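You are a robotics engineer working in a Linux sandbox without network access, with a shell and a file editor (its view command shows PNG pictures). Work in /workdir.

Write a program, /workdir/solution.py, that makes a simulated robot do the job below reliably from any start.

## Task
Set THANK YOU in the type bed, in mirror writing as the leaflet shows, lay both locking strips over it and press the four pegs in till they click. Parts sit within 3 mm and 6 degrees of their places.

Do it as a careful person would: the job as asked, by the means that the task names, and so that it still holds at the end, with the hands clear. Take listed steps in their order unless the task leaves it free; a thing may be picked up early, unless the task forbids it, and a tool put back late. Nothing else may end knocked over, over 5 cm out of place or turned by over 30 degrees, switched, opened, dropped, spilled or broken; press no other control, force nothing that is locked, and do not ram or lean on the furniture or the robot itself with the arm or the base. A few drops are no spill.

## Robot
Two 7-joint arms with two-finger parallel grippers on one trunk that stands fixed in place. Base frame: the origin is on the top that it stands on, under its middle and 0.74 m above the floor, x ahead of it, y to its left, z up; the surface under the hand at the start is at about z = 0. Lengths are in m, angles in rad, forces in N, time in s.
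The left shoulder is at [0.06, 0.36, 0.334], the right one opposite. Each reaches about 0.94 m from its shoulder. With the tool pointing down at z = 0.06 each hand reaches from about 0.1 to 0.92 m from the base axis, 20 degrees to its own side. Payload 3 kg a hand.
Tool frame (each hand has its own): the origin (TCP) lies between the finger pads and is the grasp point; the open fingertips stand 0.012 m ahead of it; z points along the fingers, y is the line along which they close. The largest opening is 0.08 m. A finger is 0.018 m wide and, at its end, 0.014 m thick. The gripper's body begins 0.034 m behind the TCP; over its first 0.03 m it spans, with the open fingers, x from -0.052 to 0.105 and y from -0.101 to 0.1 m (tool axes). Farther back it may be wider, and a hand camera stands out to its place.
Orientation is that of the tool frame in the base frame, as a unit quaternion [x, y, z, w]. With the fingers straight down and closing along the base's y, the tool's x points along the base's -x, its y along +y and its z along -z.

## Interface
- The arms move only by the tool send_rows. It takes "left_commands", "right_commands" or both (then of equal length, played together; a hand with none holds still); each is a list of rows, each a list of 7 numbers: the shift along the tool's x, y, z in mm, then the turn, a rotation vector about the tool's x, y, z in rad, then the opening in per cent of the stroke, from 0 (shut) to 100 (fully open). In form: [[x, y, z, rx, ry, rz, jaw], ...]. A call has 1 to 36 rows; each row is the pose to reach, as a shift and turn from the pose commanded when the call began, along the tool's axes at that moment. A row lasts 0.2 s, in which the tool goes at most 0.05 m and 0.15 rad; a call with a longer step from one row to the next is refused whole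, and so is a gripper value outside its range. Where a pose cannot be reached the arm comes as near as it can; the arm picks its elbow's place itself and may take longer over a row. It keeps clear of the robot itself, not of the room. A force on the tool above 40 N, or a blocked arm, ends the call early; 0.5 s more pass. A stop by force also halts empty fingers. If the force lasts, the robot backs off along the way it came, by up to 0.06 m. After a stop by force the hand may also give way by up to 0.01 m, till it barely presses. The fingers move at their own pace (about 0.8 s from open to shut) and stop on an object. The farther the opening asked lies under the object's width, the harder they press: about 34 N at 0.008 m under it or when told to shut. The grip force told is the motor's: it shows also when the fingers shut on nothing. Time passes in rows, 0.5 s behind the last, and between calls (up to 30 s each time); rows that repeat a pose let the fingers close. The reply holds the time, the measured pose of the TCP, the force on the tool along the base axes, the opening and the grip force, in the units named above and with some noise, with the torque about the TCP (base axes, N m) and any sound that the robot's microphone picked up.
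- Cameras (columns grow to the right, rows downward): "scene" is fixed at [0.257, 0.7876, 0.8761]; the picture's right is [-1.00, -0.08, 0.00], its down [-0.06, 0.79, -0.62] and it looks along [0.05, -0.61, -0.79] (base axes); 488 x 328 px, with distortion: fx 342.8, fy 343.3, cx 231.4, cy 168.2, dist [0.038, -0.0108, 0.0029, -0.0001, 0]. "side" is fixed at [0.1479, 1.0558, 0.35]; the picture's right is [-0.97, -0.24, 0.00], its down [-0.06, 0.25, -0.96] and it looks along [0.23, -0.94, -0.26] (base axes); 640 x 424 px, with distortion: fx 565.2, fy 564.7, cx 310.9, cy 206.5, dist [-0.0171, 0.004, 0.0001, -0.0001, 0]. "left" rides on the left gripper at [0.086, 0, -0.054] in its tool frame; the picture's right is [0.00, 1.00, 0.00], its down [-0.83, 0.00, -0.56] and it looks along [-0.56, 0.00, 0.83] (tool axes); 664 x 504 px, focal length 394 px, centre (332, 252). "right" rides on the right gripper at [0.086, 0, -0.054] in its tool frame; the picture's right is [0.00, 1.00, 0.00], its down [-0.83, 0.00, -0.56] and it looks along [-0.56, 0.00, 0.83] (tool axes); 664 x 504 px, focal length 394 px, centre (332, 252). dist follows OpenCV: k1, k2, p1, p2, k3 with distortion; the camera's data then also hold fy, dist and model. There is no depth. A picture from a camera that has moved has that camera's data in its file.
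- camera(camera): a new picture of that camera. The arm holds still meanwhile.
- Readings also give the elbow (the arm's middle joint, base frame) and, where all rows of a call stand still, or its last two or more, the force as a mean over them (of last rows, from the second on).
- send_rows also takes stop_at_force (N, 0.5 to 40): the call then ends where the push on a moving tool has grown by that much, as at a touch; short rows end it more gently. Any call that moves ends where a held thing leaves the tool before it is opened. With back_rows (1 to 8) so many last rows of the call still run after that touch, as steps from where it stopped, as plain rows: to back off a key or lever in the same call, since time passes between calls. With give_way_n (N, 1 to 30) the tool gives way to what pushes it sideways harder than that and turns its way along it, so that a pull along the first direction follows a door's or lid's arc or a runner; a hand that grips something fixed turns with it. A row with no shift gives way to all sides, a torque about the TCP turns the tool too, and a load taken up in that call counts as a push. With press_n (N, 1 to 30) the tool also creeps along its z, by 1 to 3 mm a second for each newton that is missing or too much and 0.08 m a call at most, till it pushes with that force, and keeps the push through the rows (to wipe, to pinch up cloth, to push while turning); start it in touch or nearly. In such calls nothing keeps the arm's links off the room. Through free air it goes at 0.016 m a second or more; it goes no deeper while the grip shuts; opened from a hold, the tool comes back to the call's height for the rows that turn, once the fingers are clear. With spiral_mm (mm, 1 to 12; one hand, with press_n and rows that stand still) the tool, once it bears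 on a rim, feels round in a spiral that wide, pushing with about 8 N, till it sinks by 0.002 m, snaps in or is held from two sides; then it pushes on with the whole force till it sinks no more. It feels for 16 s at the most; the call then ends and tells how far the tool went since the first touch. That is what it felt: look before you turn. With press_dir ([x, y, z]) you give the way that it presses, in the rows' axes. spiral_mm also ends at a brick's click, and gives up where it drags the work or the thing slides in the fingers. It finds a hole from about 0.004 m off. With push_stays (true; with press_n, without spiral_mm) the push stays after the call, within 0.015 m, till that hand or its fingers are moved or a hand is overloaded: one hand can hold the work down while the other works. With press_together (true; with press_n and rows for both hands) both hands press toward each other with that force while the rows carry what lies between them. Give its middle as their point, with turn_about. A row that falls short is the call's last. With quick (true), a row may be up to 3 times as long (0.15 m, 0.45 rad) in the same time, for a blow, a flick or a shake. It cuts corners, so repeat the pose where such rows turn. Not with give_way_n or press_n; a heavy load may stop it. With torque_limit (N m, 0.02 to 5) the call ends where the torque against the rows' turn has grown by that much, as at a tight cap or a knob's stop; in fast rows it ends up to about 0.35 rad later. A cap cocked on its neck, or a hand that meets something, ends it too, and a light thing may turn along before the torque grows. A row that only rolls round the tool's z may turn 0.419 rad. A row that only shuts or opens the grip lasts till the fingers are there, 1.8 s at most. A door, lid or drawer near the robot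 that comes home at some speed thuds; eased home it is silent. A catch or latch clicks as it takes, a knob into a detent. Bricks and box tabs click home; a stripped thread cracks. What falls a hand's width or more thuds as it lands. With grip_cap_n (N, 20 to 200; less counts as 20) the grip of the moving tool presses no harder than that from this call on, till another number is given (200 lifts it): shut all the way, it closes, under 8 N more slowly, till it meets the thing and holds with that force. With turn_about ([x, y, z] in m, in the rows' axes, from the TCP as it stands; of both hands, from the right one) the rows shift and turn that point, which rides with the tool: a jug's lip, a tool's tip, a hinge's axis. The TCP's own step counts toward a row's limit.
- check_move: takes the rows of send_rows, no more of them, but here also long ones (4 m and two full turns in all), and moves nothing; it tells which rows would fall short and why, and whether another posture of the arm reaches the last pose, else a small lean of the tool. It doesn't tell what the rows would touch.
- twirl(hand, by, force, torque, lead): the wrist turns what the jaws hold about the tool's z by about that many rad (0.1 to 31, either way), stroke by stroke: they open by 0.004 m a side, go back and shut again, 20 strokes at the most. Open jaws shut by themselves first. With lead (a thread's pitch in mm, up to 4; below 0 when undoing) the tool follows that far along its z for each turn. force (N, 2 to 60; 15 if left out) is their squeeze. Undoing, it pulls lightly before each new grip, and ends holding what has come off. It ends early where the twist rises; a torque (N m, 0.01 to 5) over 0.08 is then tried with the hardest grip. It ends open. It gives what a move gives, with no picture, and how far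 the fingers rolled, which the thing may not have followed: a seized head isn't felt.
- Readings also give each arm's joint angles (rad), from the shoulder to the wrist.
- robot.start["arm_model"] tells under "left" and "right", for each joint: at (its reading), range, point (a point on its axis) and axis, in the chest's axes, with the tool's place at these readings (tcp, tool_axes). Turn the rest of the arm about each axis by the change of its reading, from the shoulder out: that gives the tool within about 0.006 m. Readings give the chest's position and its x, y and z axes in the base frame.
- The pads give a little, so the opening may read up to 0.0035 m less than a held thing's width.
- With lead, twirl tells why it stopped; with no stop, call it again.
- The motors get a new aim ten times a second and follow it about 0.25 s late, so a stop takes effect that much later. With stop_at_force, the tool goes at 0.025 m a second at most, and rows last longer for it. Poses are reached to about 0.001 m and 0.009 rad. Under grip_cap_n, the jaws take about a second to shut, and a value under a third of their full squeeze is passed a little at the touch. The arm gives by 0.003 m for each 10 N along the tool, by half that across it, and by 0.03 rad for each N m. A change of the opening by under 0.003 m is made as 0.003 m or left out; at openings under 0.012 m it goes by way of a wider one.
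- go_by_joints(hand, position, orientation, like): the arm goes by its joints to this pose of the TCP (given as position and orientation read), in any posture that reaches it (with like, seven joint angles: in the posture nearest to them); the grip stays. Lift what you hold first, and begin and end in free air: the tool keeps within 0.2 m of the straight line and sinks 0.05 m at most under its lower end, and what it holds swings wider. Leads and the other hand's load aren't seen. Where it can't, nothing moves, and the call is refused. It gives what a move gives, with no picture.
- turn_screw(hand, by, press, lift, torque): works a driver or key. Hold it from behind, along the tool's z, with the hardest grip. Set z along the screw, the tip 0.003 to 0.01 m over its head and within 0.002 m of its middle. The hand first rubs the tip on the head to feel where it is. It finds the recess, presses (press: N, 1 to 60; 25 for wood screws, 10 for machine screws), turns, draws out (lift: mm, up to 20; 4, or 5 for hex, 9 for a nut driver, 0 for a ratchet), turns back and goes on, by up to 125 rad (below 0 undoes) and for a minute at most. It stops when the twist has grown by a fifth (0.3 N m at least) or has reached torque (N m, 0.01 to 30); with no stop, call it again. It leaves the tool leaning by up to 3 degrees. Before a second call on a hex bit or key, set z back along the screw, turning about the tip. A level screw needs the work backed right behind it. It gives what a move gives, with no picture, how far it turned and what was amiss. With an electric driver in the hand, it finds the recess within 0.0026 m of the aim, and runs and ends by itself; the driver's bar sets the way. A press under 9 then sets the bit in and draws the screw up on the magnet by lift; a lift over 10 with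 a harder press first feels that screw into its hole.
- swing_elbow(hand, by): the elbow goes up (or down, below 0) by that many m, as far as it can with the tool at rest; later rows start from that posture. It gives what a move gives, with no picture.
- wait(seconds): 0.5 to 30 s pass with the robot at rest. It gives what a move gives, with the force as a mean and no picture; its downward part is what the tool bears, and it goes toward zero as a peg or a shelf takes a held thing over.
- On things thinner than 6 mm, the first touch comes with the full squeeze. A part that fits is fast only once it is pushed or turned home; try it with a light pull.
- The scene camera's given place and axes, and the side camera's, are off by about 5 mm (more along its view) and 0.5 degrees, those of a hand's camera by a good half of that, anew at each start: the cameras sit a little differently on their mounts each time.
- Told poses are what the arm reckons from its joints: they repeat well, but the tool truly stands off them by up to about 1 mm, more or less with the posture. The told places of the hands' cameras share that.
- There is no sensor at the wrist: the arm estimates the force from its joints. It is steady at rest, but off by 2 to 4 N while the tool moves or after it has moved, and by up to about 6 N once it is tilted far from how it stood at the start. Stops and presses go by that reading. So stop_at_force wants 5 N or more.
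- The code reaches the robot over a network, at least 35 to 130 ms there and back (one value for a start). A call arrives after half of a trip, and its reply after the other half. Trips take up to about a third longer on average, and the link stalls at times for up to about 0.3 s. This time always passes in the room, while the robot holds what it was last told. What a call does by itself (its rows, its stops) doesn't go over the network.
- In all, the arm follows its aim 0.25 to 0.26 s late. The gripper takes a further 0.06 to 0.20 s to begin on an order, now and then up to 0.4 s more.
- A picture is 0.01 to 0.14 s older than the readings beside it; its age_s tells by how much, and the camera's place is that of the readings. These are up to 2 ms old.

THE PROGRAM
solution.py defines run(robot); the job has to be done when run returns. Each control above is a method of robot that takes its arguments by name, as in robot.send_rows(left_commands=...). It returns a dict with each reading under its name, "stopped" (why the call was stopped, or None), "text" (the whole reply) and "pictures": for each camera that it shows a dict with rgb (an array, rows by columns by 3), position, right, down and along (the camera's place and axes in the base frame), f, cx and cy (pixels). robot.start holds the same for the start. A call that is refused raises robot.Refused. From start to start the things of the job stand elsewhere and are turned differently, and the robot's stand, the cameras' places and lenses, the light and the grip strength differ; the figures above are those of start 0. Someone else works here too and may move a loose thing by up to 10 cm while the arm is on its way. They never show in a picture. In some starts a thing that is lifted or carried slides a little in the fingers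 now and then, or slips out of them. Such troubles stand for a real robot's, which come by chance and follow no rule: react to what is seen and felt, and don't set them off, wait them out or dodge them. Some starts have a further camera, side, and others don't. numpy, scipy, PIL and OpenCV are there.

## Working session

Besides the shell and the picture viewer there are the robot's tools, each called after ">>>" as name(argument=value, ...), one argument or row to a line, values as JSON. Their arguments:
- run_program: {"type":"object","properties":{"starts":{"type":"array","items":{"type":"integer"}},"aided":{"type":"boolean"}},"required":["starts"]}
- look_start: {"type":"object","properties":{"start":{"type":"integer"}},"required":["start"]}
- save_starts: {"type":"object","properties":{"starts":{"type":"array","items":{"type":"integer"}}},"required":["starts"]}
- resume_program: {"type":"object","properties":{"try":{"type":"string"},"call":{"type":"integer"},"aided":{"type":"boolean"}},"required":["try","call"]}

Start 0 reads:
time_s: 0.0
left_position: [0.5016, 0.2901, 0.3495]
left_orientation: [0.0, 1.0, 0.0, 0.0]
left_contact_force: [0.0, 0.0, 0.0]
left_ft_torque: [0.0, 0.0, 0.0]
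left_grip_width: 0.08
left_grasp_force: 0.1
left_joint angles: [0.077, -0.316, 0.075, 2.363, 0.026, 1.094, 0.136]
left_elbow: [0.0391, 0.3549, 0.6602]
right_position: [0.6059, -0.2827, 0.2944]
right_orientation: [0.0, 1.0, 0.0, 0.0]
right_contact_force: [0.0, 0.0, 0.0]
right_ft_torque: [0.0, 0.0, 0.0]
right_grip_width: 0.08
right_grasp_force: 0.1
right_joint angles: [0.082, 0.049, 0.059, 2.108, -0.003, 0.984, 0.143]
right_elbow: [0.1572, -0.3471, 0.6461]
chest position: [0.0002, -0.0, 0.3341]
chest axes: [[1.0, 0.0, 0.0], [0.0, 1.0, 0.0], [0.0, 0.0, 1.0]]
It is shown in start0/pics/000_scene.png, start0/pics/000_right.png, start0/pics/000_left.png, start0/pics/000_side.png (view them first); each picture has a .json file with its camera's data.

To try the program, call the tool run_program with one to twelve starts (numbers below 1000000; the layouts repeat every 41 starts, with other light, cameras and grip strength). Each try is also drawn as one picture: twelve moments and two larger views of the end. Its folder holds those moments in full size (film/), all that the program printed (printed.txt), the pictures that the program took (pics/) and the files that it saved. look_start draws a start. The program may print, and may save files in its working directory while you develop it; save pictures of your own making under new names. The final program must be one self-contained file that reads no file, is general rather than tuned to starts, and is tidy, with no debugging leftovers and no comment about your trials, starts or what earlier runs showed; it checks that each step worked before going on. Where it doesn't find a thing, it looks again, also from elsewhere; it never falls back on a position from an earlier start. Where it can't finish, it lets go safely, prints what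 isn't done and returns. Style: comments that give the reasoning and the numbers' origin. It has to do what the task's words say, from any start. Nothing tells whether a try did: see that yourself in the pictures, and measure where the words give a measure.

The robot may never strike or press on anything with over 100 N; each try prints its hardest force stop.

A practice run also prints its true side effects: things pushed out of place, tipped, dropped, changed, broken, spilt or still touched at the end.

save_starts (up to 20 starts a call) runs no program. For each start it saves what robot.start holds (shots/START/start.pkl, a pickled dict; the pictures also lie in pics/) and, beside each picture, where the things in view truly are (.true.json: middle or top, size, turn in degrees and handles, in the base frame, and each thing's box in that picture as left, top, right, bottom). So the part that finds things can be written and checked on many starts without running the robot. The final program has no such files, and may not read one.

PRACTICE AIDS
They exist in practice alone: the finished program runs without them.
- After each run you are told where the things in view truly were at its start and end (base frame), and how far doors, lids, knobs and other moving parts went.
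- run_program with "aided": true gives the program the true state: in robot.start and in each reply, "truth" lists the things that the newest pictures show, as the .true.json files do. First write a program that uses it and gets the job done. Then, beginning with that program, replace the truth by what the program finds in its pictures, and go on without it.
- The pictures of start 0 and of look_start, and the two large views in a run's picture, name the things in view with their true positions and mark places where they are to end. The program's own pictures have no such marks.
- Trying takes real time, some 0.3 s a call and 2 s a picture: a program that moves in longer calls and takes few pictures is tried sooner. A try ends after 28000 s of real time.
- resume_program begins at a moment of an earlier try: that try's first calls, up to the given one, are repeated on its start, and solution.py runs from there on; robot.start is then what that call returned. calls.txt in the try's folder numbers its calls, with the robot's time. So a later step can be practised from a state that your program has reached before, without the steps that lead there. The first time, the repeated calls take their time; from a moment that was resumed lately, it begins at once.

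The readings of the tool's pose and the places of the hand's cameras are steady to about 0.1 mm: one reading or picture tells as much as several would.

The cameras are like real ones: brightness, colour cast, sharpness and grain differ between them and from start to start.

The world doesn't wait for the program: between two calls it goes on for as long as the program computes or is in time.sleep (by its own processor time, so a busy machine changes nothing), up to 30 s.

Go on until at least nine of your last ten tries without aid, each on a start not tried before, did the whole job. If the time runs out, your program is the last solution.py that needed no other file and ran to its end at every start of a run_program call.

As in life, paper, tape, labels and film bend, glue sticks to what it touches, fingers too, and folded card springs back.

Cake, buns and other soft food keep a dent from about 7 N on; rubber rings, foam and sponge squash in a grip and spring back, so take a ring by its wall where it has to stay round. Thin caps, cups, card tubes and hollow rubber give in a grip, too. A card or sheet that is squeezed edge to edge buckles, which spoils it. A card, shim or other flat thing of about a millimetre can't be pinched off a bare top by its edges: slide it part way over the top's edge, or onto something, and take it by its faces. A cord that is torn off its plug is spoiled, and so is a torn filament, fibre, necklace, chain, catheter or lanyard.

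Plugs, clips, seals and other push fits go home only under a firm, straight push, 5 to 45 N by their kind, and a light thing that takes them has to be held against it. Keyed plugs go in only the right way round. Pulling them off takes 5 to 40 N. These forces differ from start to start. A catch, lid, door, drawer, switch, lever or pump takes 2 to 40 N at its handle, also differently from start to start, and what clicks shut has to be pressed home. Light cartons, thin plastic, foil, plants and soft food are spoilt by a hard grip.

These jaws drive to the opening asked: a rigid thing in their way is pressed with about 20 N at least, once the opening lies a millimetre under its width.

```bash
cd /workdir; ls -laR . | head -50; cat start0/pics/*.json; nproc; free -g; python3 -V
```

```text
.:
total 16
drwxr-xr-x  4 agent agent 4096 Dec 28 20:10 .
drwxr-xr-x 22 root  root  4096 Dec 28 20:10 ..
drwxr-xr-x  2 agent agent 4096 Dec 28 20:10 pics
drwxr-xr-x  3 agent agent 4096 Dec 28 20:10 start0

./pics:
total 8
drwxr-xr-x 2 agent agent 4096 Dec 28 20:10 .
drwxr-xr-x 4 agent agent 4096 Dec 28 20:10 ..

./start0:
total 12
drwxr-xr-x 3 agent agent 4096 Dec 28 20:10 .
drwxr-xr-x 4 agent agent 4096 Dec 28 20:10 ..
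drwxr-xr-x 2 agent agent 4096 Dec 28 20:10 pics

./start0/pics:
total 1368
drwxr-xr-x 2 agent agent   4096 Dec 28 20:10 .
drwxr-xr-x 3 agent agent   4096 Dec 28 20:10 ..
-rw-r--r-- 1 agent agent    193 Jan  1  1970 000_left.json
-rw-r--r-- 1 agent agent 394751 Jan  1  1970 000_left.png
-rw-r--r-- 1 agent agent    191 Jan  1  1970 000_right.json
-rw-r--r-- 1 agent agent 323289 Jan  1  1970 000_right.png
-rw-r--r-- 1 agent agent    276 Jan  1  1970 000_scene.json
-rw-r--r-- 1 agent agent 265285 Jan  1  1970 000_scene.png
-rw-r--r-- 1 agent agent    274 Jan  1  1970 000_side.json
-rw-r--r-- 1 agent agent 385903 Jan  1  1970 000_side.png
{"position": [0.4158, 0.2906, 0.4045], "right": [-0.0005, 1.0, 0.0004], "down": [0.8265, 0.0002, 0.563], "along": [0.563, 0.0007, -0.8265], "f": 393.7, "cx": 332.0, "cy": 252.0, "age_s": 0.036}{"position": [0.519, -0.283, 0.3487], "right": [-0.0011, 1.0, 0.0], "down": [0.8263, 0.0009, 0.5633], "along": [0.5633, 0.0007, -0.8263], "f": 393.7, "cx": 332.0, "cy": 252.0, "age_s": 0.026}{"position": [0.257, 0.7876, 0.8761], "right": [-0.9972, -0.0751, 0.0], "down": [-0.0591, 0.7852, -0.6165], "along": [0.0463, -0.6147, -0.7874], "f": 342.8, "cx": 231.4, "cy": 168.2, "fy": 343.3, "dist": [0.038, -0.0108, 0.0029, -0.0001, 0], "model": "radial", "age_s": 0.053}{"position": [0.1479, 1.0558, 0.35], "right": [-0.9711, -0.2388, 0.0], "down": [-0.0627, 0.2549, -0.9649], "along": [0.2304, -0.937, -0.2625], "f": 565.2, "cx": 310.9, "cy": 206.5, "fy": 564.7, "dist": [-0.0171, 0.004, 0.0001, -0.0001, 0], "model": "radial", "age_s": 0.046}2
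               total        used        free      shared  buff/cache   available
Mem:               3           0           3           0           0           3
Swap:              0           0           0
Python 3.13.15
```

View /workdir/start0/pics/000_scene.png

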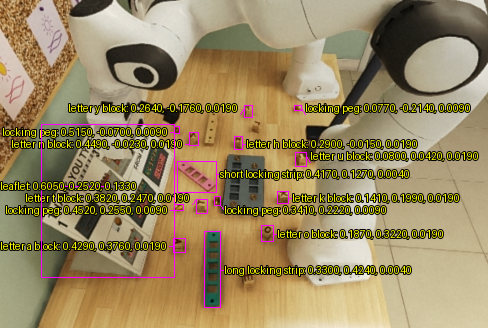

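View /workdir/start0/pics/000_right.png

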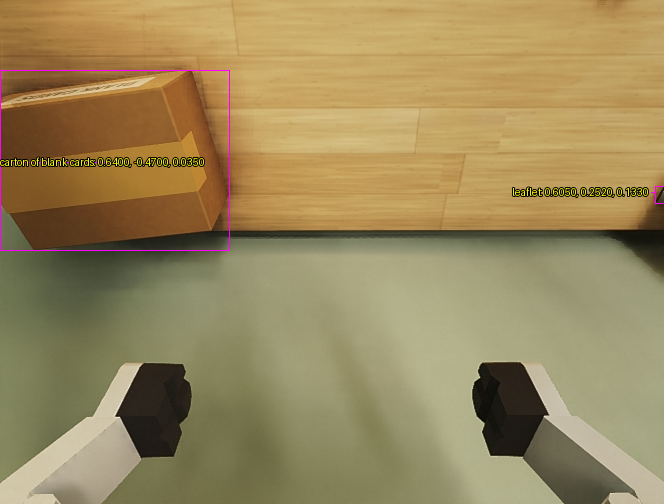

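View /workdir/start0/pics/000_left.png

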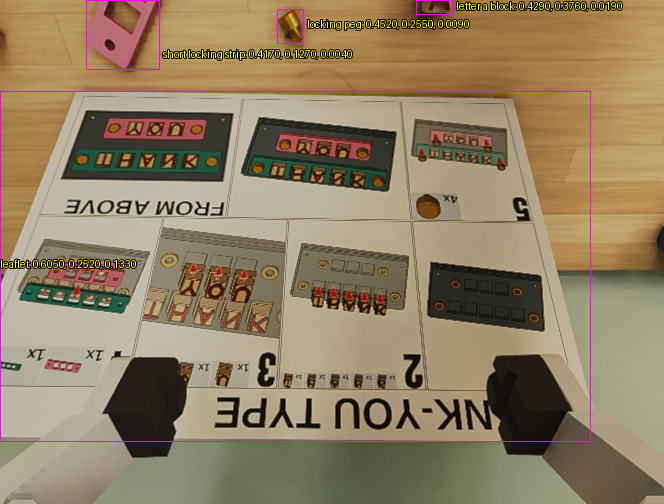

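View /workdir/start0/pics/000_side.png

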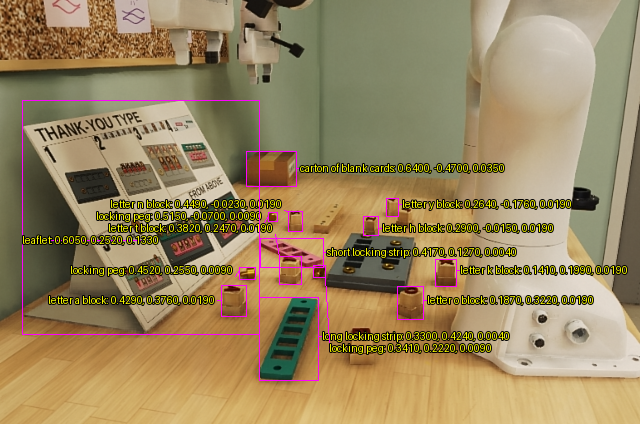

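>>> save_starts(
  starts=[0,1,2,3,4,5,6,7,8,9,10,11,12,13,14,15,16,17,18,19],
)

```text
shots/0: start.pkl, pics/000_scene.true.json, pics/000_right.true.json, pics/000_left.true.json, pics/000_side.true.json
shots/1: start.pkl, pics/000_scene.true.json, pics/000_right.true.json, pics/000_left.true.json, pics/000_side.true.json
shots/2: start.pkl, pics/000_scene.true.json, pics/000_right.true.json, pics/000_left.true.json, pics/000_side.true.json
shots/3: start.pkl, pics/000_scene.true.json, pics/000_right.true.json, pics/000_left.true.json, pics/000_side.true.json
shots/4: start.pkl, pics/000_scene.true.json, pics/000_right.true.json, pics/000_left.true.json, pics/000_side.true.json
shots/5: start.pkl, pics/000_scene.true.json, pics/000_right.true.json, pics/000_left.true.json, pics/000_side.true.json
shots/6: start.pkl, pics/000_scene.true.json, pics/000_right.true.json, pics/000_left.true.json, pics/000_side.true.json
shots/7: start.pkl, pics/000_scene.true.json, pics/000_right.true.json, pics/000_left.true.json, pics/000_side.true.json
shots/8: start.pkl, pics/000_scene.true.json, pics/000_right.true.json, pics/000_left.true.json, pics/000_side.true.json
shots/9: start.pkl, pics/000_scene.true.json, pics/000_right.true.json, pics/000_left.true.json, pics/000_side.true.json
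shots/10: start.pkl, pics/000_scene.true.json, pics/000_right.true.json, pics/000_left.true.json, pics/000_side.true.json
shots/11: start.pkl, pics/000_scene.true.json, pics/000_right.true.json, pics/000_left.true.json, pics/000_side.true.json
shots/12: start.pkl, pics/000_scene.true.json, pics/000_right.true.json, pics/000_left.true.json, pics/000_side.true.json
shots/13: start.pkl, pics/000_scene.true.json, pics/000_right.true.json, pics/000_left.true.json, pics/000_side.true.json
shots/14: start.pkl, pics/000_scene.true.json, pics/000_right.true.json, pics/000_left.true.json, pics/000_side.true.json
shots/15: start.pkl, pics/000_scene.true.json, pics/000_right.true.json, pics/000_left.true.json, pics/000_side.true.json
shots/16: start.pkl, pics/000_scene.true.json, pics/000_right.true.json, pics/000_left.true.json, pics/000_side.true.json
shots/17: start.pkl, pics/000_scene.true.json, pics/000_right.true.json, pics/000_left.true.json, pics/000_side.true.json
shots/18: start.pkl, pics/000_scene.true.json, pics/000_right.true.json, pics/000_left.true.json, pics/000_side.true.json
shots/19: start.pkl, pics/000_scene.true.json, pics/000_right.true.json, pics/000_left.true.json, pics/000_side.true.json
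```

>>> look_start(
  start=1,
)

```text
time_s: 0.0
left_position: [0.4953, 0.4483, 0.3027]
left_orientation: [0.0, 1.0, 0.0, 0.0]
left_contact_force: [0.0, 0.0, 0.0]
left_ft_torque: [0.0, 0.0, 0.0]
left_grip_width: 0.0799
left_grasp_force: 0.1
left_joint angles: [-0.209, -0.274, 0.009, 2.45, 0.003, 0.965, -0.202]
left_elbow: [0.0541, 0.3579, 0.6612]
right_position: [0.5172, -0.0066, 0.3062]
right_orientation: [0.0, 1.0, 0.0, 0.0]
right_contact_force: [0.0, 0.0, 0.0]
right_ft_torque: [0.0, 0.0, 0.0]
right_grip_width: 0.0799
right_grasp_force: 0.0
right_joint angles: [0.576, 0.113, 0.084, 1.995, -0.01, 1.033, 0.665]
right_elbow: [0.155, -0.2898, 0.6389]
chest position: [-0.0001, 0.0001, 0.3339]
chest axes: [[1.0, 0.0, 0.0], [0.0, 1.0, 0.0], [0.0, 0.0, 1.0]]
pictures: runs/002_start1/pics/000_scene.png, runs/002_start1/pics/000_right.png, runs/002_start1/pics/000_left.png, runs/002_start1/pics/000_side.png
```

```bash
cd /workdir; ls -R shots/0; cat shots/0/pics/000_scene.true.json; echo; python3 -c "
import pickle
d=pickle.load(open('shots/0/start.pkl','rb'))
for k,v in d.items():
    if k=='pictures':
        for c,p in v.items(): print(c,{a:(b if a!='rgb' else b.shape) for a,b in p.items()})
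    else: print(k,v)
"; pip list 2>/dev/null
```

```text
shots/0:
pics
start.pkl

shots/0/pics:
000_left.json
000_left.png
000_left.true.json
000_right.json
000_right.png
000_right.true.json
000_scene.json
000_scene.png
000_scene.true.json
000_side.json
000_side.png
000_side.true.json
{"time_s": 0.0, "things": [{"name": "letter t block", "centre": [0.382, 0.247, 0.019], "size": [0.024, 0.028, 0.037], "yaw": -94.0, "tilt": 0, "foot_top_z": [0.0, 0.037], "box": [196, 199, 207, 213]}, {"name": "letter h block", "centre": [0.29, -0.015, 0.019], "size": [0.024, 0.028, 0.037], "yaw": 174.0, "tilt": 0, "foot_top_z": [0.0, 0.037], "box": [234, 136, 242, 149]}, {"name": "letter a block", "centre": [0.429, 0.376, 0.019], "size": [0.024, 0.028, 0.037], "yaw": 89.0, "tilt": 0, "foot_top_z": [0.0, 0.037], "box": [173, 238, 185, 252]}, {"name": "letter n block", "centre": [0.449, -0.023, 0.019], "size": [0.024, 0.028, 0.037], "yaw": 23.0, "tilt": 0, "foot_top_z": [0.0, 0.037], "box": [189, 132, 198, 145]}, {"name": "letter k block", "centre": [0.141, 0.199, 0.019], "size": [0.024, 0.028, 0.037], "yaw": -81.0, "tilt": 0, "foot_top_z": [0.0, 0.037], "box": [277, 191, 288, 203]}, {"name": "long locking strip", "centre": [0.33, 0.424, 0.004], "size": [0.204, 0.038, 0.008], "yaw": 95.0, "tilt": 0, "foot_top_z": [0.0, 0.008], "box": [204, 231, 220, 307]}, {"name": "letter y block", "centre": [0.264, -0.176, 0.019], "size": [0.024, 0.028, 0.037], "yaw": -162.0, "tilt": 0, "foot_top_z": [0.0, 0.037], "box": [244, 105, 252, 117]}, {"name": "letter o block", "centre": [0.187, 0.322, 0.019], "size": [0.024, 0.028, 0.037], "yaw": -32.0, "tilt": 0, "foot_top_z": [0.0, 0.037], "box": [261, 225, 273, 241]}, {"name": "letter u block", "centre": [0.08, 0.042, 0.019], "size": [0.024, 0.028, 0.037], "yaw":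 19.0, "tilt": 0, "foot_top_z": [0.0, 0.037], "box": [295, 152, 306, 166]}, {"name": "short locking strip", "centre": [0.417, 0.127, 0.004], "size": [0.144, 0.038, 0.008], "yaw": -38.0, "tilt": 0, "foot_top_z": [0.0, 0.008], "box": [177, 161, 216, 192]}, {"name": "locking peg", "centre": [0.452, 0.255, 0.009], "size": [0.018, 0.018, 0.024], "yaw": 30.0, "tilt": 90, "foot_top_z": [0.0, 0.018], "box": [174, 204, 183, 210]}, {"name": "locking peg", "centre": [0.341, 0.222, 0.009], "size": [0.018, 0.018, 0.024], "yaw": 92.0, "tilt": 90, "foot_top_z": [0.0, 0.018], "box": [214, 196, 220, 205]}, {"name": "locking peg", "centre": [0.077, -0.214, 0.009], "size": [0.018, 0.018, 0.024], "yaw": 158.0, "tilt": 90, "foot_top_z": [0.0, 0.018], "box": [294, 105, 301, 110]}, {"name": "locking peg", "centre": [0.515, -0.07, 0.009], "size": [0.018, 0.018, 0.024], "yaw": -60.0, "tilt": 90, "foot_top_z": [0.0, 0.018], "box": [174, 126, 179, 133]}, {"name": "leaflet", "centre": [0.605, 0.252, 0.133], "size": [0.42, 0.193, 0.265], "yaw": -91.0, "tilt": 0, "foot_top_z": [0.0, 0.265], "box": [41, 124, 174, 277]}, {"name": "carton of blank cards", "centre": [0.64, -0.47, 0.035], "size": [0.16, 0.115, 0.07], "yaw": -83.0, "tilt": 0, "foot_top_z": [0.0, 0.07]}]}
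stopped None
text time_s: 0.0
left_position: [0.5016, 0.2901, 0.3495]
left_orientation: [0.0, 1.0, 0.0, 0.0]
left_contact_force: [0.0, 0.0, 0.0]
left_ft_torque: [0.0, 0.0, 0.0]
left_grip_width: 0.08
left_grasp_force: 0.1
left_joint angles: [0.077, -0.316, 0.075, 2.363, 0.026, 1.094, 0.136]
left_elbow: [0.0391, 0.3549, 0.6602]
right_position: [0.6059, -0.2827, 0.2944]
right_orientation: [0.0, 1.0, 0.0, 0.0]
right_contact_force: [0.0, 0.0, 0.0]
right_ft_torque: [0.0, 0.0, 0.0]
right_grip_width: 0.08
right_grasp_force: 0.1
right_joint angles: [0.082, 0.049, 0.059, 2.108, -0.003, 0.984, 0.143]
right_elbow: [0.1572, -0.3471, 0.6461]
chest position: [0.0002, -0.0, 0.3341]
chest axes: [[1.0, 0.0, 0.0], [0.0, 1.0, 0.0], [0.0, 0.0, 1.0]]
time_s 0.0
left_position [0.5016, 0.2901, 0.3495]
left_orientation [0.0, 1.0, 0.0, 0.0]
left_contact_force [0.0, 0.0, 0.0]
left_ft_torque [0.0, 0.0, 0.0]
left_grip_width 0.08
left_grasp_force 0.1
left_joint angles [0.077, -0.316, 0.075, 2.363, 0.026, 1.094, 0.136]
left_elbow [0.0391, 0.3549, 0.6602]
right_position [0.6059, -0.2827, 0.2944]
right_orientation [0.0, 1.0, 0.0, 0.0]
right_contact_force [0.0, 0.0, 0.0]
right_ft_torque [0.0, 0.0, 0.0]
right_grip_width 0.08
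right_grasp_force 0.1
right_joint angles [0.082, 0.049, 0.059, 2.108, -0.003, 0.984, 0.143]
right_elbow [0.1572, -0.3471, 0.6461]
chest position [0.0002, -0.0, 0.3341]
chest axes [[1.0, 0.0, 0.0], [0.0, 1.0, 0.0], [0.0, 0.0, 1.0]]
scene {'position': array([0.257 , 0.7876, 0.8761]), 'right': array([-0.9972, -0.0751,  0.    ]), 'down': array([-0.0591,  0.7852, -0.6165]), 'along': array([ 0.0463, -0.6147, -0.7874]), 'f': 342.8, 'cx': 231.4, 'cy': 168.2, 'fy': 343.3, 'dist': array([ 0.038 , -0.0108,  0.0029, -0.0001,  0.    ]), 'model': 'radial', 'age_s': 0.053, 'rgb': (328, 488, 3)}
right {'position': array([ 0.519 , -0.283 ,  0.3487]), 'right': array([-0.0011,  1.    ,  0.    ]), 'down': array([0.8263, 0.0009, 0.5633]), 'along': array([ 5.633e-01,  7.000e-04, -8.263e-01]), 'f': 393.7, 'cx': 332.0, 'cy': 252.0, 'age_s': 0.026, 'rgb': (504, 664, 3)}
left {'position': array([0.4158, 0.2906, 0.4045]), 'right': array([-5.e-04,  1.e+00,  4.e-04]), 'down': array([8.265e-01, 2.000e-04, 5.630e-01]), 'along': array([ 5.630e-01,  7.000e-04, -8.265e-01]), 'f': 393.7, 'cx': 332.0, 'cy': 252.0, 'age_s': 0.036, 'rgb': (504, 664, 3)}
side {'position': array([0.1479, 1.0558, 0.35  ]), 'right': array([-0.9711, -0.2388,  0.    ]), 'down': array([-0.0627,  0.2549, -0.9649]), 'along': array([ 0.2304, -0.937 , -0.2625]), 'f': 565.2, 'cx': 310.9, 'cy': 206.5, 'fy': 564.7, 'dist': array([-0.0171,  0.004 ,  0.0001, -0.0001,  0.    ]), 'model': 'radial', 'age_s': 0.046, 'rgb': (424, 640, 3)}
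arm_model {'left': {'at': [0.07697, -0.31625, 0.07487, 2.36387, 0.02583, 1.0938, 0.13579], 'range': [[-2.86234, 2.86234], [-1.72788, 1.72788], [-2.86234, 2.86234], [0.10472, 3.03687], [-2.86234, 2.86234], [-0.57596, 3.12414], [-3.64774, 2.07694]], 'point': [[0.06, 0.36, 0.0], [0.06, 0.36, 0.0], [-0.038, 0.3676, 0.3004], [0.0395, 0.3554, 0.326], [0.4146, 0.3019, 0.2227], [0.4146, 0.3019, 0.2227], [0.5018, 0.2899, 0.1157]], 'axis': [[0.0, 0.0, -1.0], [0.0769, 0.997, 0.0], [0.3101, -0.0239, -0.9504], [0.1475, 0.9888, 0.0233], [-0.8799, 0.1205, 0.4596], [0.1358, 0.9907, 0.0003], [0.0005, -0.0004, 1.0]], 'slides': [False, False, False, False, False, False, False], 'tcp': [0.5017, 0.29, 0.0157], 'tool_axes': [[-1.0, 0.0005, 0.0005], [0.0005, 1.0, 0.0004], [-0.0005, 0.0004, -1.0]]}, 'right': {'at': [0.08133, 0.04957, 0.05969, 2.10871, -0.00367, 0.98367, 0.14277], 'range': [[-2.86234, 2.86234], [-1.72788, 1.72788], [-2.86234, 2.86234], [0.10472, 3.03687], [-2.86234, 2.86234], [-0.57596, 3.12414], [-3.64774, 2.07694]], 'point': [[0.06, -0.36, 0.0], [0.06, -0.36, 0.0], [0.0756, -0.3587, 0.3156], [0.1572, -0.3471, 0.3116], [0.5189, -0.2954, 0.1674], [0.5189, -0.2954, 0.1674], [0.606, -0.2828, 0.0604]], 'axis': [[0.0, 0.0, 1.0], [-0.0812, 0.9967, 0.0], [0.0494, 0.004, 0.9988], [-0.1405, 0.9901, 0.003], [0.8239, 0.1186, -0.5542], [-0.1426, 0.9898, -0.0001], [-0.0002, -0.0001, -1.0]], 'slides': [False, False, False, False, False, False, False], 'tcp': [0.6059, -0.2828, -0.0396], 'tool_axes': [[-1.0, -0.0003, 0.0002], [-0.0004, 1.0, -0.0001], [-0.0002, -0.0001, -1.0]]}}
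```

>>> save_starts(
  starts=[20,21,22,23,24,25,26,27,28,29,30,31,32,33,34,35,36,37,38,39],
)

```text
shots/20: start.pkl, pics/000_scene.true.json, pics/000_right.true.json, pics/000_left.true.json, pics/000_side.true.json
shots/21: start.pkl, pics/000_scene.true.json, pics/000_right.true.json, pics/000_left.true.json, pics/000_side.true.json
shots/22: start.pkl, pics/000_scene.true.json, pics/000_right.true.json, pics/000_left.true.json, pics/000_side.true.json
shots/23: start.pkl, pics/000_scene.true.json, pics/000_right.true.json, pics/000_left.true.json, pics/000_side.true.json
shots/24: start.pkl, pics/000_scene.true.json, pics/000_right.true.json, pics/000_left.true.json, pics/000_side.true.json
shots/25: start.pkl, pics/000_scene.true.json, pics/000_right.true.json, pics/000_left.true.json, pics/000_side.true.json
shots/26: start.pkl, pics/000_scene.true.json, pics/000_right.true.json, pics/000_left.true.json, pics/000_side.true.json
shots/27: start.pkl, pics/000_scene.true.json, pics/000_right.true.json, pics/000_left.true.json, pics/000_side.true.json
shots/28: start.pkl, pics/000_scene.true.json, pics/000_right.true.json, pics/000_left.true.json, pics/000_side.true.json
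shots/29: start.pkl, pics/000_scene.true.json, pics/000_right.true.json, pics/000_left.true.json, pics/000_side.true.json
shots/30: start.pkl, pics/000_scene.true.json, pics/000_right.true.json, pics/000_left.true.json, pics/000_side.true.json
shots/31: start.pkl, pics/000_scene.true.json, pics/000_right.true.json, pics/000_left.true.json, pics/000_side.true.json
shots/32: start.pkl, pics/000_scene.true.json, pics/000_right.true.json, pics/000_left.true.json, pics/000_side.true.json
shots/33: start.pkl, pics/000_scene.true.json, pics/000_right.true.json, pics/000_left.true.json, pics/000_side.true.json
shots/34: start.pkl, pics/000_scene.true.json, pics/000_right.true.json, pics/000_left.true.json, pics/000_side.true.json
shots/35: start.pkl, pics/000_scene.true.json, pics/000_right.true.json, pics/000_left.true.json, pics/000_side.true.json
shots/36: start.pkl, pics/000_scene.true.json, pics/000_right.true.json, pics/000_left.true.json, pics/000_side.true.json
shots/37: start.pkl, pics/000_scene.true.json, pics/000_right.true.json, pics/000_left.true.json, pics/000_side.true.json
shots/38: start.pkl, pics/000_scene.true.json, pics/000_right.true.json, pics/000_left.true.json, pics/000_side.true.json
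shots/39: start.pkl, pics/000_scene.true.json, pics/000_right.true.json, pics/000_left.true.json, pics/000_side.true.json
```

View /workdir/runs/002_start1/pics/000_scene.png

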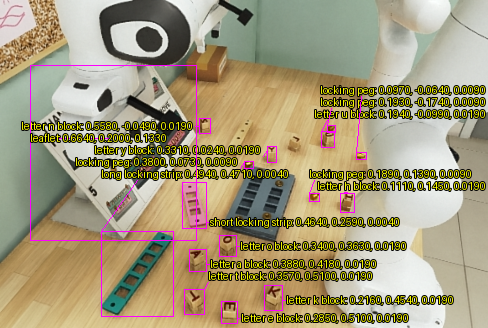

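View /workdir/runs/002_start1/pics/000_side.png

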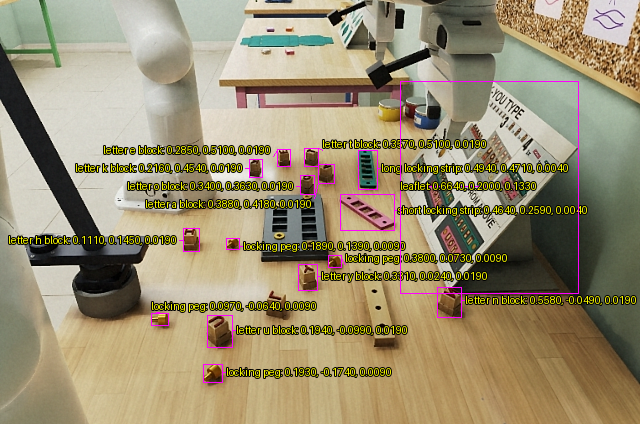

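```bash
cd /workdir; python3 -c "
import cv2,numpy as np
for k in range(2):
    ims=[cv2.imread(f'shots/{s}/pics/000_scene.png') for s in range(12*k,12*k+12)]
    print([i.shape for i in ims])
    ims=[cv2.resize(i,(488,328)) for i in ims]
    cv2.imwrite(f'pics/m{k}.png',np.vstack([np.hstack(ims[i*4:i*4+4]) for i in range(3)]))
"
```

```text
[(328, 488, 3), (328, 488, 3), (328, 488, 3), (328, 488, 3), (328, 488, 3), (328, 488, 3), (328, 488, 3), (328, 488, 3), (328, 488, 3), (328, 488, 3), (328, 488, 3), (328, 488, 3)]
[(328, 488, 3), (328, 488, 3), (328, 488, 3), (328, 488, 3), (328, 488, 3), (328, 488, 3), (328, 488, 3), (328, 488, 3), (328, 488, 3), (328, 488, 3), (328, 488, 3), (328, 488, 3)]
```

View /workdir/pics/m0.png

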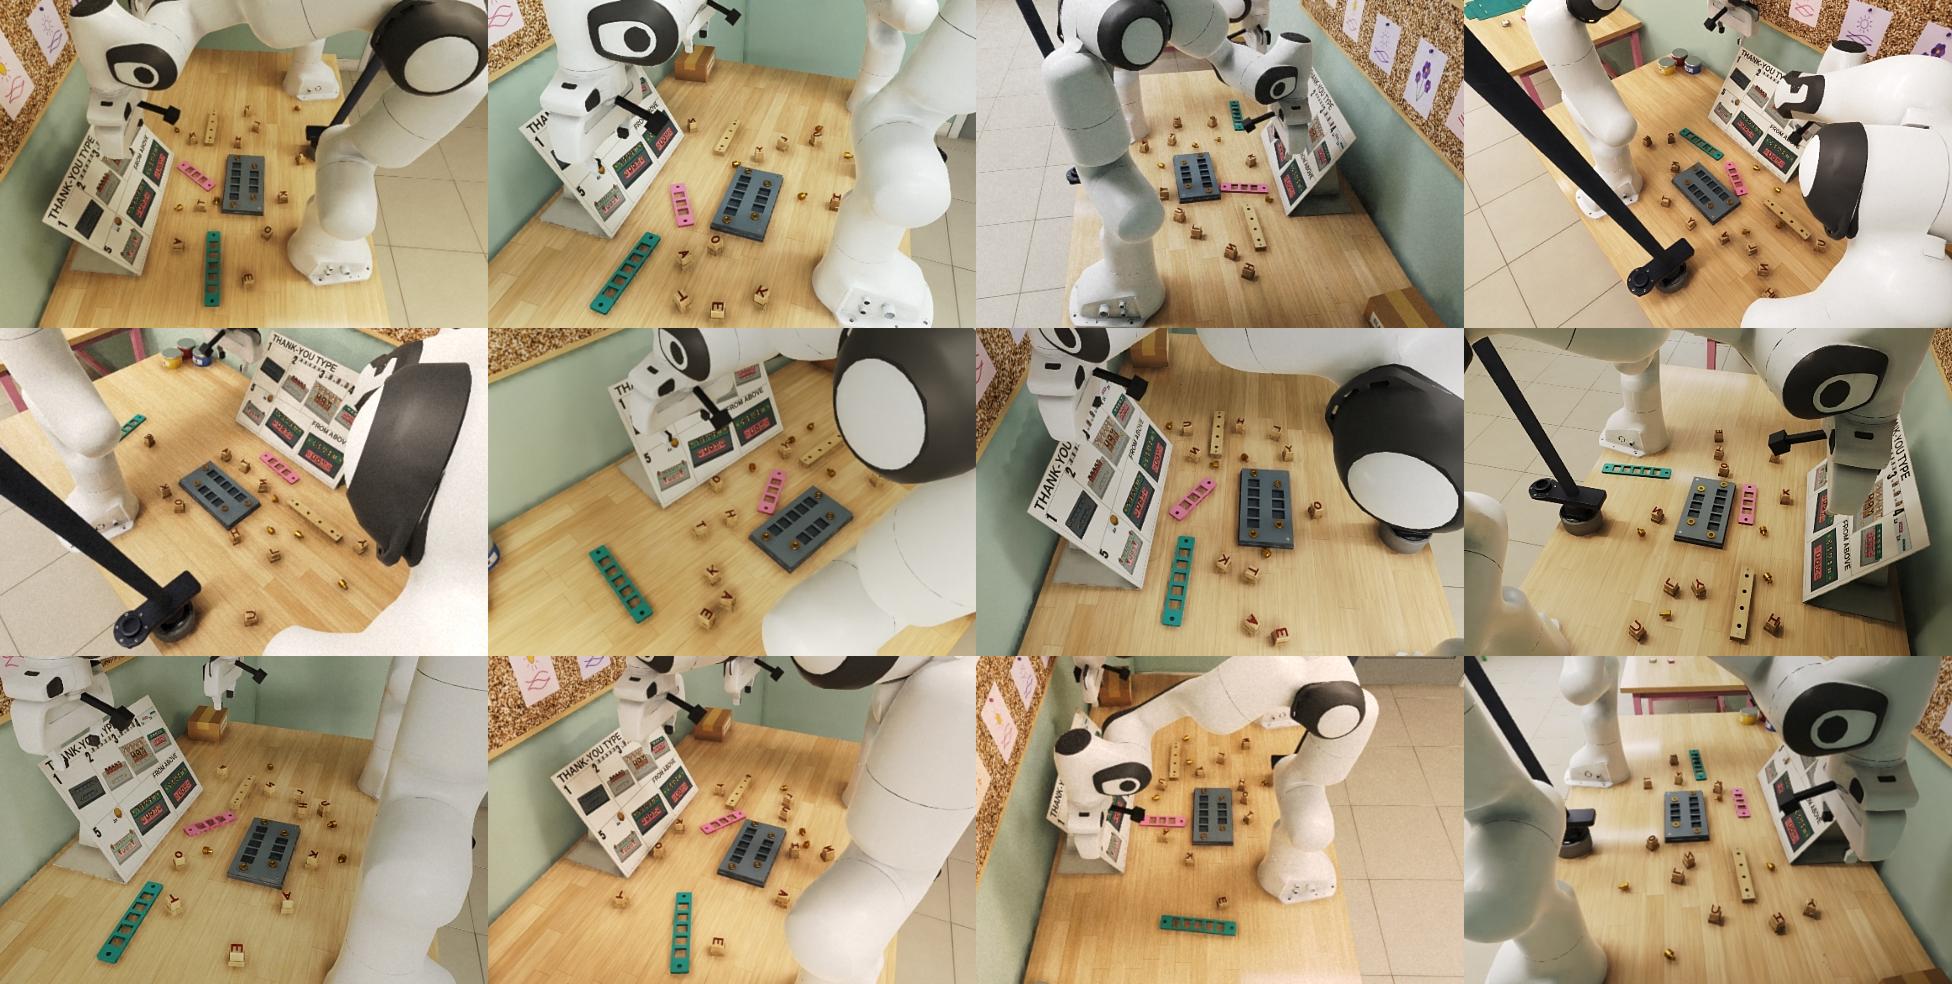

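View /workdir/pics/m1.png

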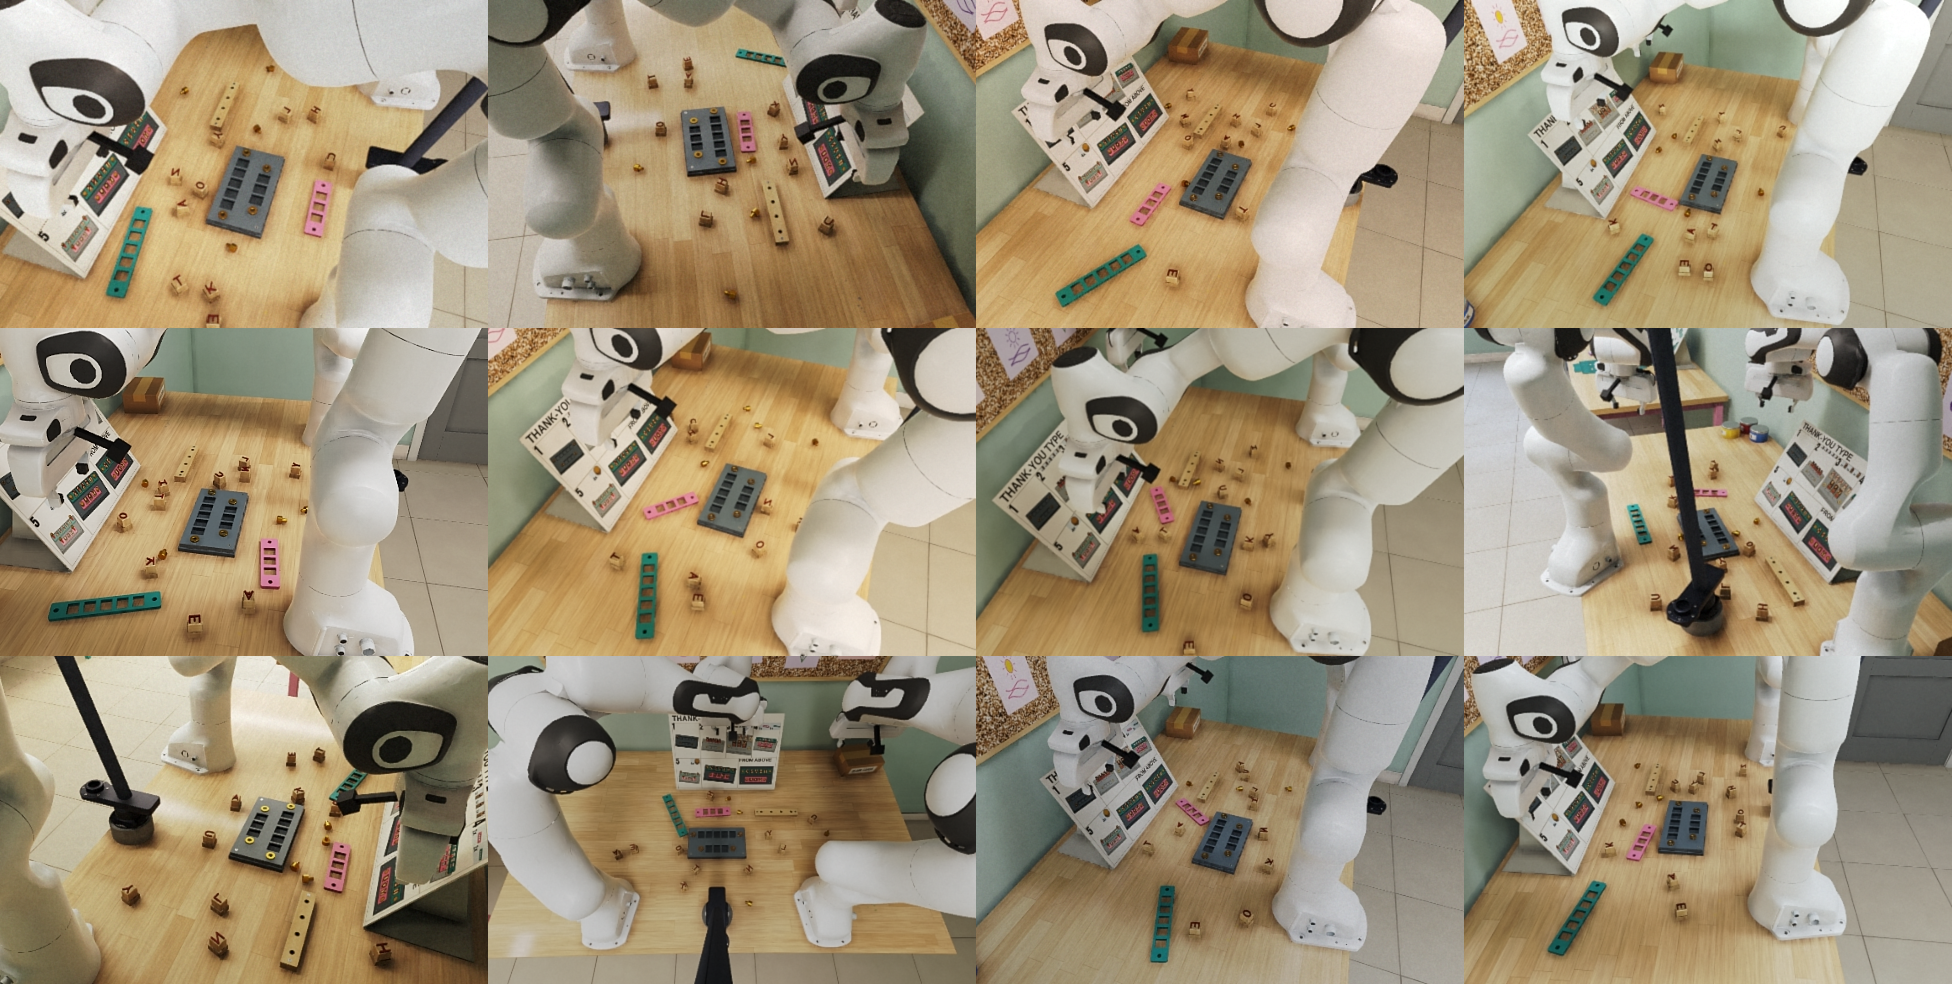

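>>> save_starts(
  starts=[40,41,42,60,101],
)

```text
shots/40: start.pkl, pics/000_scene.true.json, pics/000_right.true.json, pics/000_left.true.json, pics/000_side.true.json
shots/41: start.pkl, pics/000_scene.true.json, pics/000_right.true.json, pics/000_left.true.json, pics/000_side.true.json
shots/42: start.pkl, pics/000_scene.true.json, pics/000_right.true.json, pics/000_left.true.json, pics/000_side.true.json
shots/60: start.pkl, pics/000_scene.true.json, pics/000_right.true.json, pics/000_left.true.json, pics/000_side.true.json
shots/101: start.pkl, pics/000_scene.true.json, pics/000_right.true.json, pics/000_left.true.json, pics/000_side.true.json
```

```bash
cd /workdir; mkdir -p dev; cat > dev/base0.py <<'E'
import numpy as np, cv2, pickle, json
from scipy.spatial.transform import Rotation as Rot
def down(yaw=0.0, pitch=0.0):
    # yaw 0: camera on the robot's side
    return Rot.from_euler('z',yaw).as_matrix()@Rot.from_euler('y',pitch).as_matrix()@np.diag([-1.,1,-1])
class B:
    def __init__(s,robot):
        s.r=robot; s.last=robot.start; s.jaw={'left':100,'right':100}; s.n=0
        s.cmd={h:s.pose(h) for h in ('left','right')}
    def pose(s,h):
        return np.array(s.last[h+'_position']),Rot.from_quat(s.last[h+'_orientation']).as_matrix()
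    def move(s,h,p,R=None,jaw=None,step=0.04,astep=0.13,hold=1,**kw):
        p=np.array(p,float)
        if R is None: R=s.cmd[h][1]
        if jaw is not None: s.jaw[h]=jaw
        while True:
            p0,R0=s.cmd[h]
            d=R0.T@(p-p0); rv=Rot.from_matrix(R0.T@R).as_rotvec()
            n=max(1,int(np.ceil(max(np.linalg.norm(d)/step,np.linalg.norm(rv)/astep))))
            m=min(n,36-hold)
            rows=[[*(d*1000*k/n),*(rv*k/n),s.jaw[h]] for k in range(1,m+1)]
            rows+= [rows[-1]]*hold
            s.last=s.r.send_rows(**{h+'_commands':[[float(v) for v in r] for r in rows]},**kw)
            s.cmd[h]=(p0+R0@d*m/n,R0@Rot.from_rotvec(rv*m/n).as_matrix())
            if s.last['stopped']:
                print('STOP',s.last['stopped']); s.cmd[h]=s.pose(h); break
            if m==n: break
        q,Q=s.pose(h)
        print('move',h,p.round(4),'err',((q-p)*1000).round(1),np.round(Rot.from_matrix(Q.T@R).magnitude(),4),'q',s.last[h+'_joint angles'],'F',s.last[h+'_contact_force'],'w',s.last[h+'_grip_width'],'t',s.last['time_s'])
        return s.last
    def pic(s,c):
        r=s.r.camera(camera=c); s.last=r
        return r['pictures'][c]
    def camat(s,h,target,dist,yaw=0.0,pitch=None):
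        # camera looks along tool (-0.56,0,0.83)
        R=down(yaw,0.598 if pitch is None else pitch)
        along=R@np.array([-0.5633,0,0.8263])
        p=np.array(target)-along*dist-R@np.array([0.086,0,-0.054])
        s.move(h,p,R); return s.pic(h)
E
cat dev/base0.py > solution.py; cat >> solution.py <<'E'
def run(robot):
    b=B(robot)
    print(robot.start.keys()); print(robot.start.get('truth'))
    print([m for m in dir(robot) if not m.startswith('_')])
    b.move('left',[0.35,0.25,0.35],down(0))
    b.camat('left',[0.60,0.25,0.13],0.33,0,-0.3)
    print(b.last['text']); print(b.last.get('truth'))
    b.camat('left',[0.56,0.13,0.07],0.17,0,-0.1)
    b.camat('left',[0.56,0.26,0.07],0.17,0,-0.1)
    b.camat('left',[0.28,0.13,0.0],0.40,0)
    print(b.last.get('truth'))
    b.camat('left',[0.28,0.13,0.0],0.22,0)
    b.camat('left',[0.28,0.13,0.0],0.22,0,0.0)
    b.camat('left',[0.36,0.23,0.01],0.18,0,0.0)
    b.camat('left',[0.41,0.13,0.01],0.18,0,0.0)
    b.camat('left',[0.38,-0.08,0.01],0.2,0,0.0)
    print(b.last.keys())
E
```

```text
(no output)
```

>>> run_program(
  starts=[0],
  aided=true,
)

```text
start 0: the program ran to its end; ended at 18 s after 19 calls; force stops 0; side effects: none; picture: runs/005_start0/film.png
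truly, at the start (base frame, m): letter t block middle [0.382, 0.247, 0.019], turned -94.0 degrees; letter h block middle [0.29, -0.015, 0.019], turned 174.0 degrees; letter a block middle [0.429, 0.376, 0.019], turned 89.0 degrees; letter n block middle [0.449, -0.023, 0.019], turned 23.0 degrees; letter k block middle [0.141, 0.199, 0.019], turned -81.0 degrees; long locking strip middle [0.33, 0.424, 0.004], turned 95.0 degrees; letter y block middle [0.264, -0.176, 0.019], turned -162.0 degrees; letter o block middle [0.187, 0.322, 0.019], turned -32.0 degrees; letter u block middle [0.08, 0.042, 0.019], turned 19.0 degrees; short locking strip middle [0.417, 0.127, 0.004], turned -38.0 degrees; locking peg middle [0.452, 0.255, 0.009], turned 30.0 degrees; locking peg middle [0.341, 0.222, 0.009], turned 92.0 degrees; locking peg middle [0.077, -0.214, 0.009], turned 158.0 degrees; locking peg middle [0.515, -0.07, 0.009], turned -60.0 degrees; leaflet middle [0.605, 0.252, 0.133], turned -91.0 degrees; carton of blank cards middle [0.64, -0.47, 0.035], turned -83.0 degrees
truly, at the end (base frame, m): letter t block middle [0.382, 0.247, 0.019], turned -94.0 degrees; letter h block middle [0.29, -0.015, 0.019], turned 174.0 degrees; letter a block middle [0.429, 0.376, 0.019], turned 89.0 degrees; letter n block middle [0.449, -0.023, 0.019], turned 23.0 degrees; letter k block middle [0.141, 0.199, 0.019], turned -81.0 degrees; long locking strip middle [0.33, 0.424, 0.004], turned 95.0 degrees; letter y block middle [0.264, -0.176, 0.019], turned -162.0 degrees; letter o block middle [0.187, 0.322, 0.019], turned -32.0 degrees; letter u block middle [0.08, 0.042, 0.019], turned 19.0 degrees; short locking strip middle [0.417, 0.127, 0.004], turned -38.0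 degrees; locking peg middle [0.452, 0.255, 0.009], turned 30.0 degrees; locking peg middle [0.341, 0.222, 0.009], turned 92.0 degrees; locking peg middle [0.515, -0.07, 0.009], turned -60.0 degrees; letter l block middle [0.23, -0.095, 0.019], turned -110.0 degrees; carton of blank cards middle [0.64, -0.47, 0.035], turned -83.0 degrees; leaflet middle [0.605, 0.252, 0.133], turned -91.0 degrees
: [0.141, 0.199, 0.019], 'size': [0.024, 0.028, 0.037], 'yaw': -81.0, 'tilt': 0, 'foot_top_z': [0.0, 0.037]}, {'name': 'long locking strip', 'centre': [0.33, 0.424, 0.004], 'size': [0.204, 0.038, 0.008], 'yaw': 95.0, 'tilt': 0, 'foot_top_z': [0.0, 0.008]}, {'name': 'letter y block', 'centre': [0.264, -0.176, 0.019], 'size': [0.024, 0.028, 0.037], 'yaw': -162.0, 'tilt': 0, 'foot_top_z': [0.0, 0.037]}, {'name': 'letter o block', 'centre': [0.187, 0.322, 0.019], 'size': [0.024, 0.028, 0.037], 'yaw': -32.0, 'tilt': 0, 'foot_top_z': [0.0, 0.037]}, {'name': 'letter u block', 'centre': [0.08, 0.042, 0.019], 'size': [0.024, 0.028, 0.037], 'yaw': 19.0, 'tilt': 0, 'foot_top_z': [0.0, 0.037]}, {'name': 'short locking strip', 'centre': [0.417, 0.127, 0.004], 'size': [0.144, 0.038, 0.008], 'yaw': -38.0, 'tilt': 0, 'foot_top_z': [0.0, 0.008]}, {'name': 'locking peg', 'centre': [0.452, 0.255, 0.009], 'size': [0.018, 0.018, 0.024], 'yaw': 30.0, 'tilt': 90, 'foot_top_z': [0.0, 0.018]}, {'name': 'locking peg', 'centre': [0.341, 0.222, 0.009], 'size': [0.018, 0.018, 0.024], 'yaw': 92.0, 'tilt': 90, 'foot_top_z': [0.0, 0.018]}, {'name': 'locking peg', 'centre': [0.077, -0.214, 0.009], 'size': [0.018, 0.018, 0.024], 'yaw': 158.0, 'tilt': 90, 'foot_top_z': [0.0, 0.018]}, {'name': 'locking peg', 'centre': [0.515, -0.07, 0.009], 'size': [0.018, 0.018, 0.024], 'yaw': -60.0, 'tilt': 90, 'foot_top_z': [0.0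, 0.018]}, {'name': 'carton of blank cards', 'centre': [0.64, -0.47, 0.035], 'size': [0.16, 0.115, 0.07], 'yaw': -83.0, 'tilt': 0, 'foot_top_z': [0.0, 0.07]}, {'name': 'leaflet', 'centre': [0.605, 0.252, 0.133], 'size': [0.42, 0.193, 0.265], 'yaw': -91.0, 'tilt': 0, 'foot_top_z': [0.0, 0.265]}]
move left [0.3206 0.13   0.127 ] err [-0.2 -0.4  0.1] 0.0031 q [0.112, 0.099, 0.468, 2.55, 0.319, 1.037, 0.349] F [0.0, -0.1, 0.9] w 0.08 t 10.9
move left [0.2421 0.13   0.1278] err [-0.2  0.   0.3] 0.0045 q [0.342, -0.365, 0.749, 3.032, 0.59, 0.449, 0.518] F [-0.1, -1.7, -1.1] w 0.08 t 12.8
move left [0.3446 0.23   0.1047] err [-0.3  0.4  0.3] 0.0028 q [-0.155, -0.162, 0.693, 2.986, 0.363, 0.3, 0.185] F [-1.8, -2.5, -0.7] w 0.08 t 14.4
move left [0.3946 0.13   0.1047] err [-0.2  0.2 -0.4] 0.0045 q [-0.232, 0.113, 0.787, 2.704, -0.229, 0.367, 0.768] F [-0.5, -0.2, 0.0] w 0.08 t 15.9
move left [ 0.3533 -0.08    0.1213] err [ 0.2  0.2 -0.3] 0.0045 q [0.218, 0.403, 0.737, 2.279, -0.478, 0.613, 1.319] F [-0.6, -2.0, 0.0] w 0.08 t 17.9
dict_keys(['stopped', 'text', 'taken', 'truth', 'pictures'])
```

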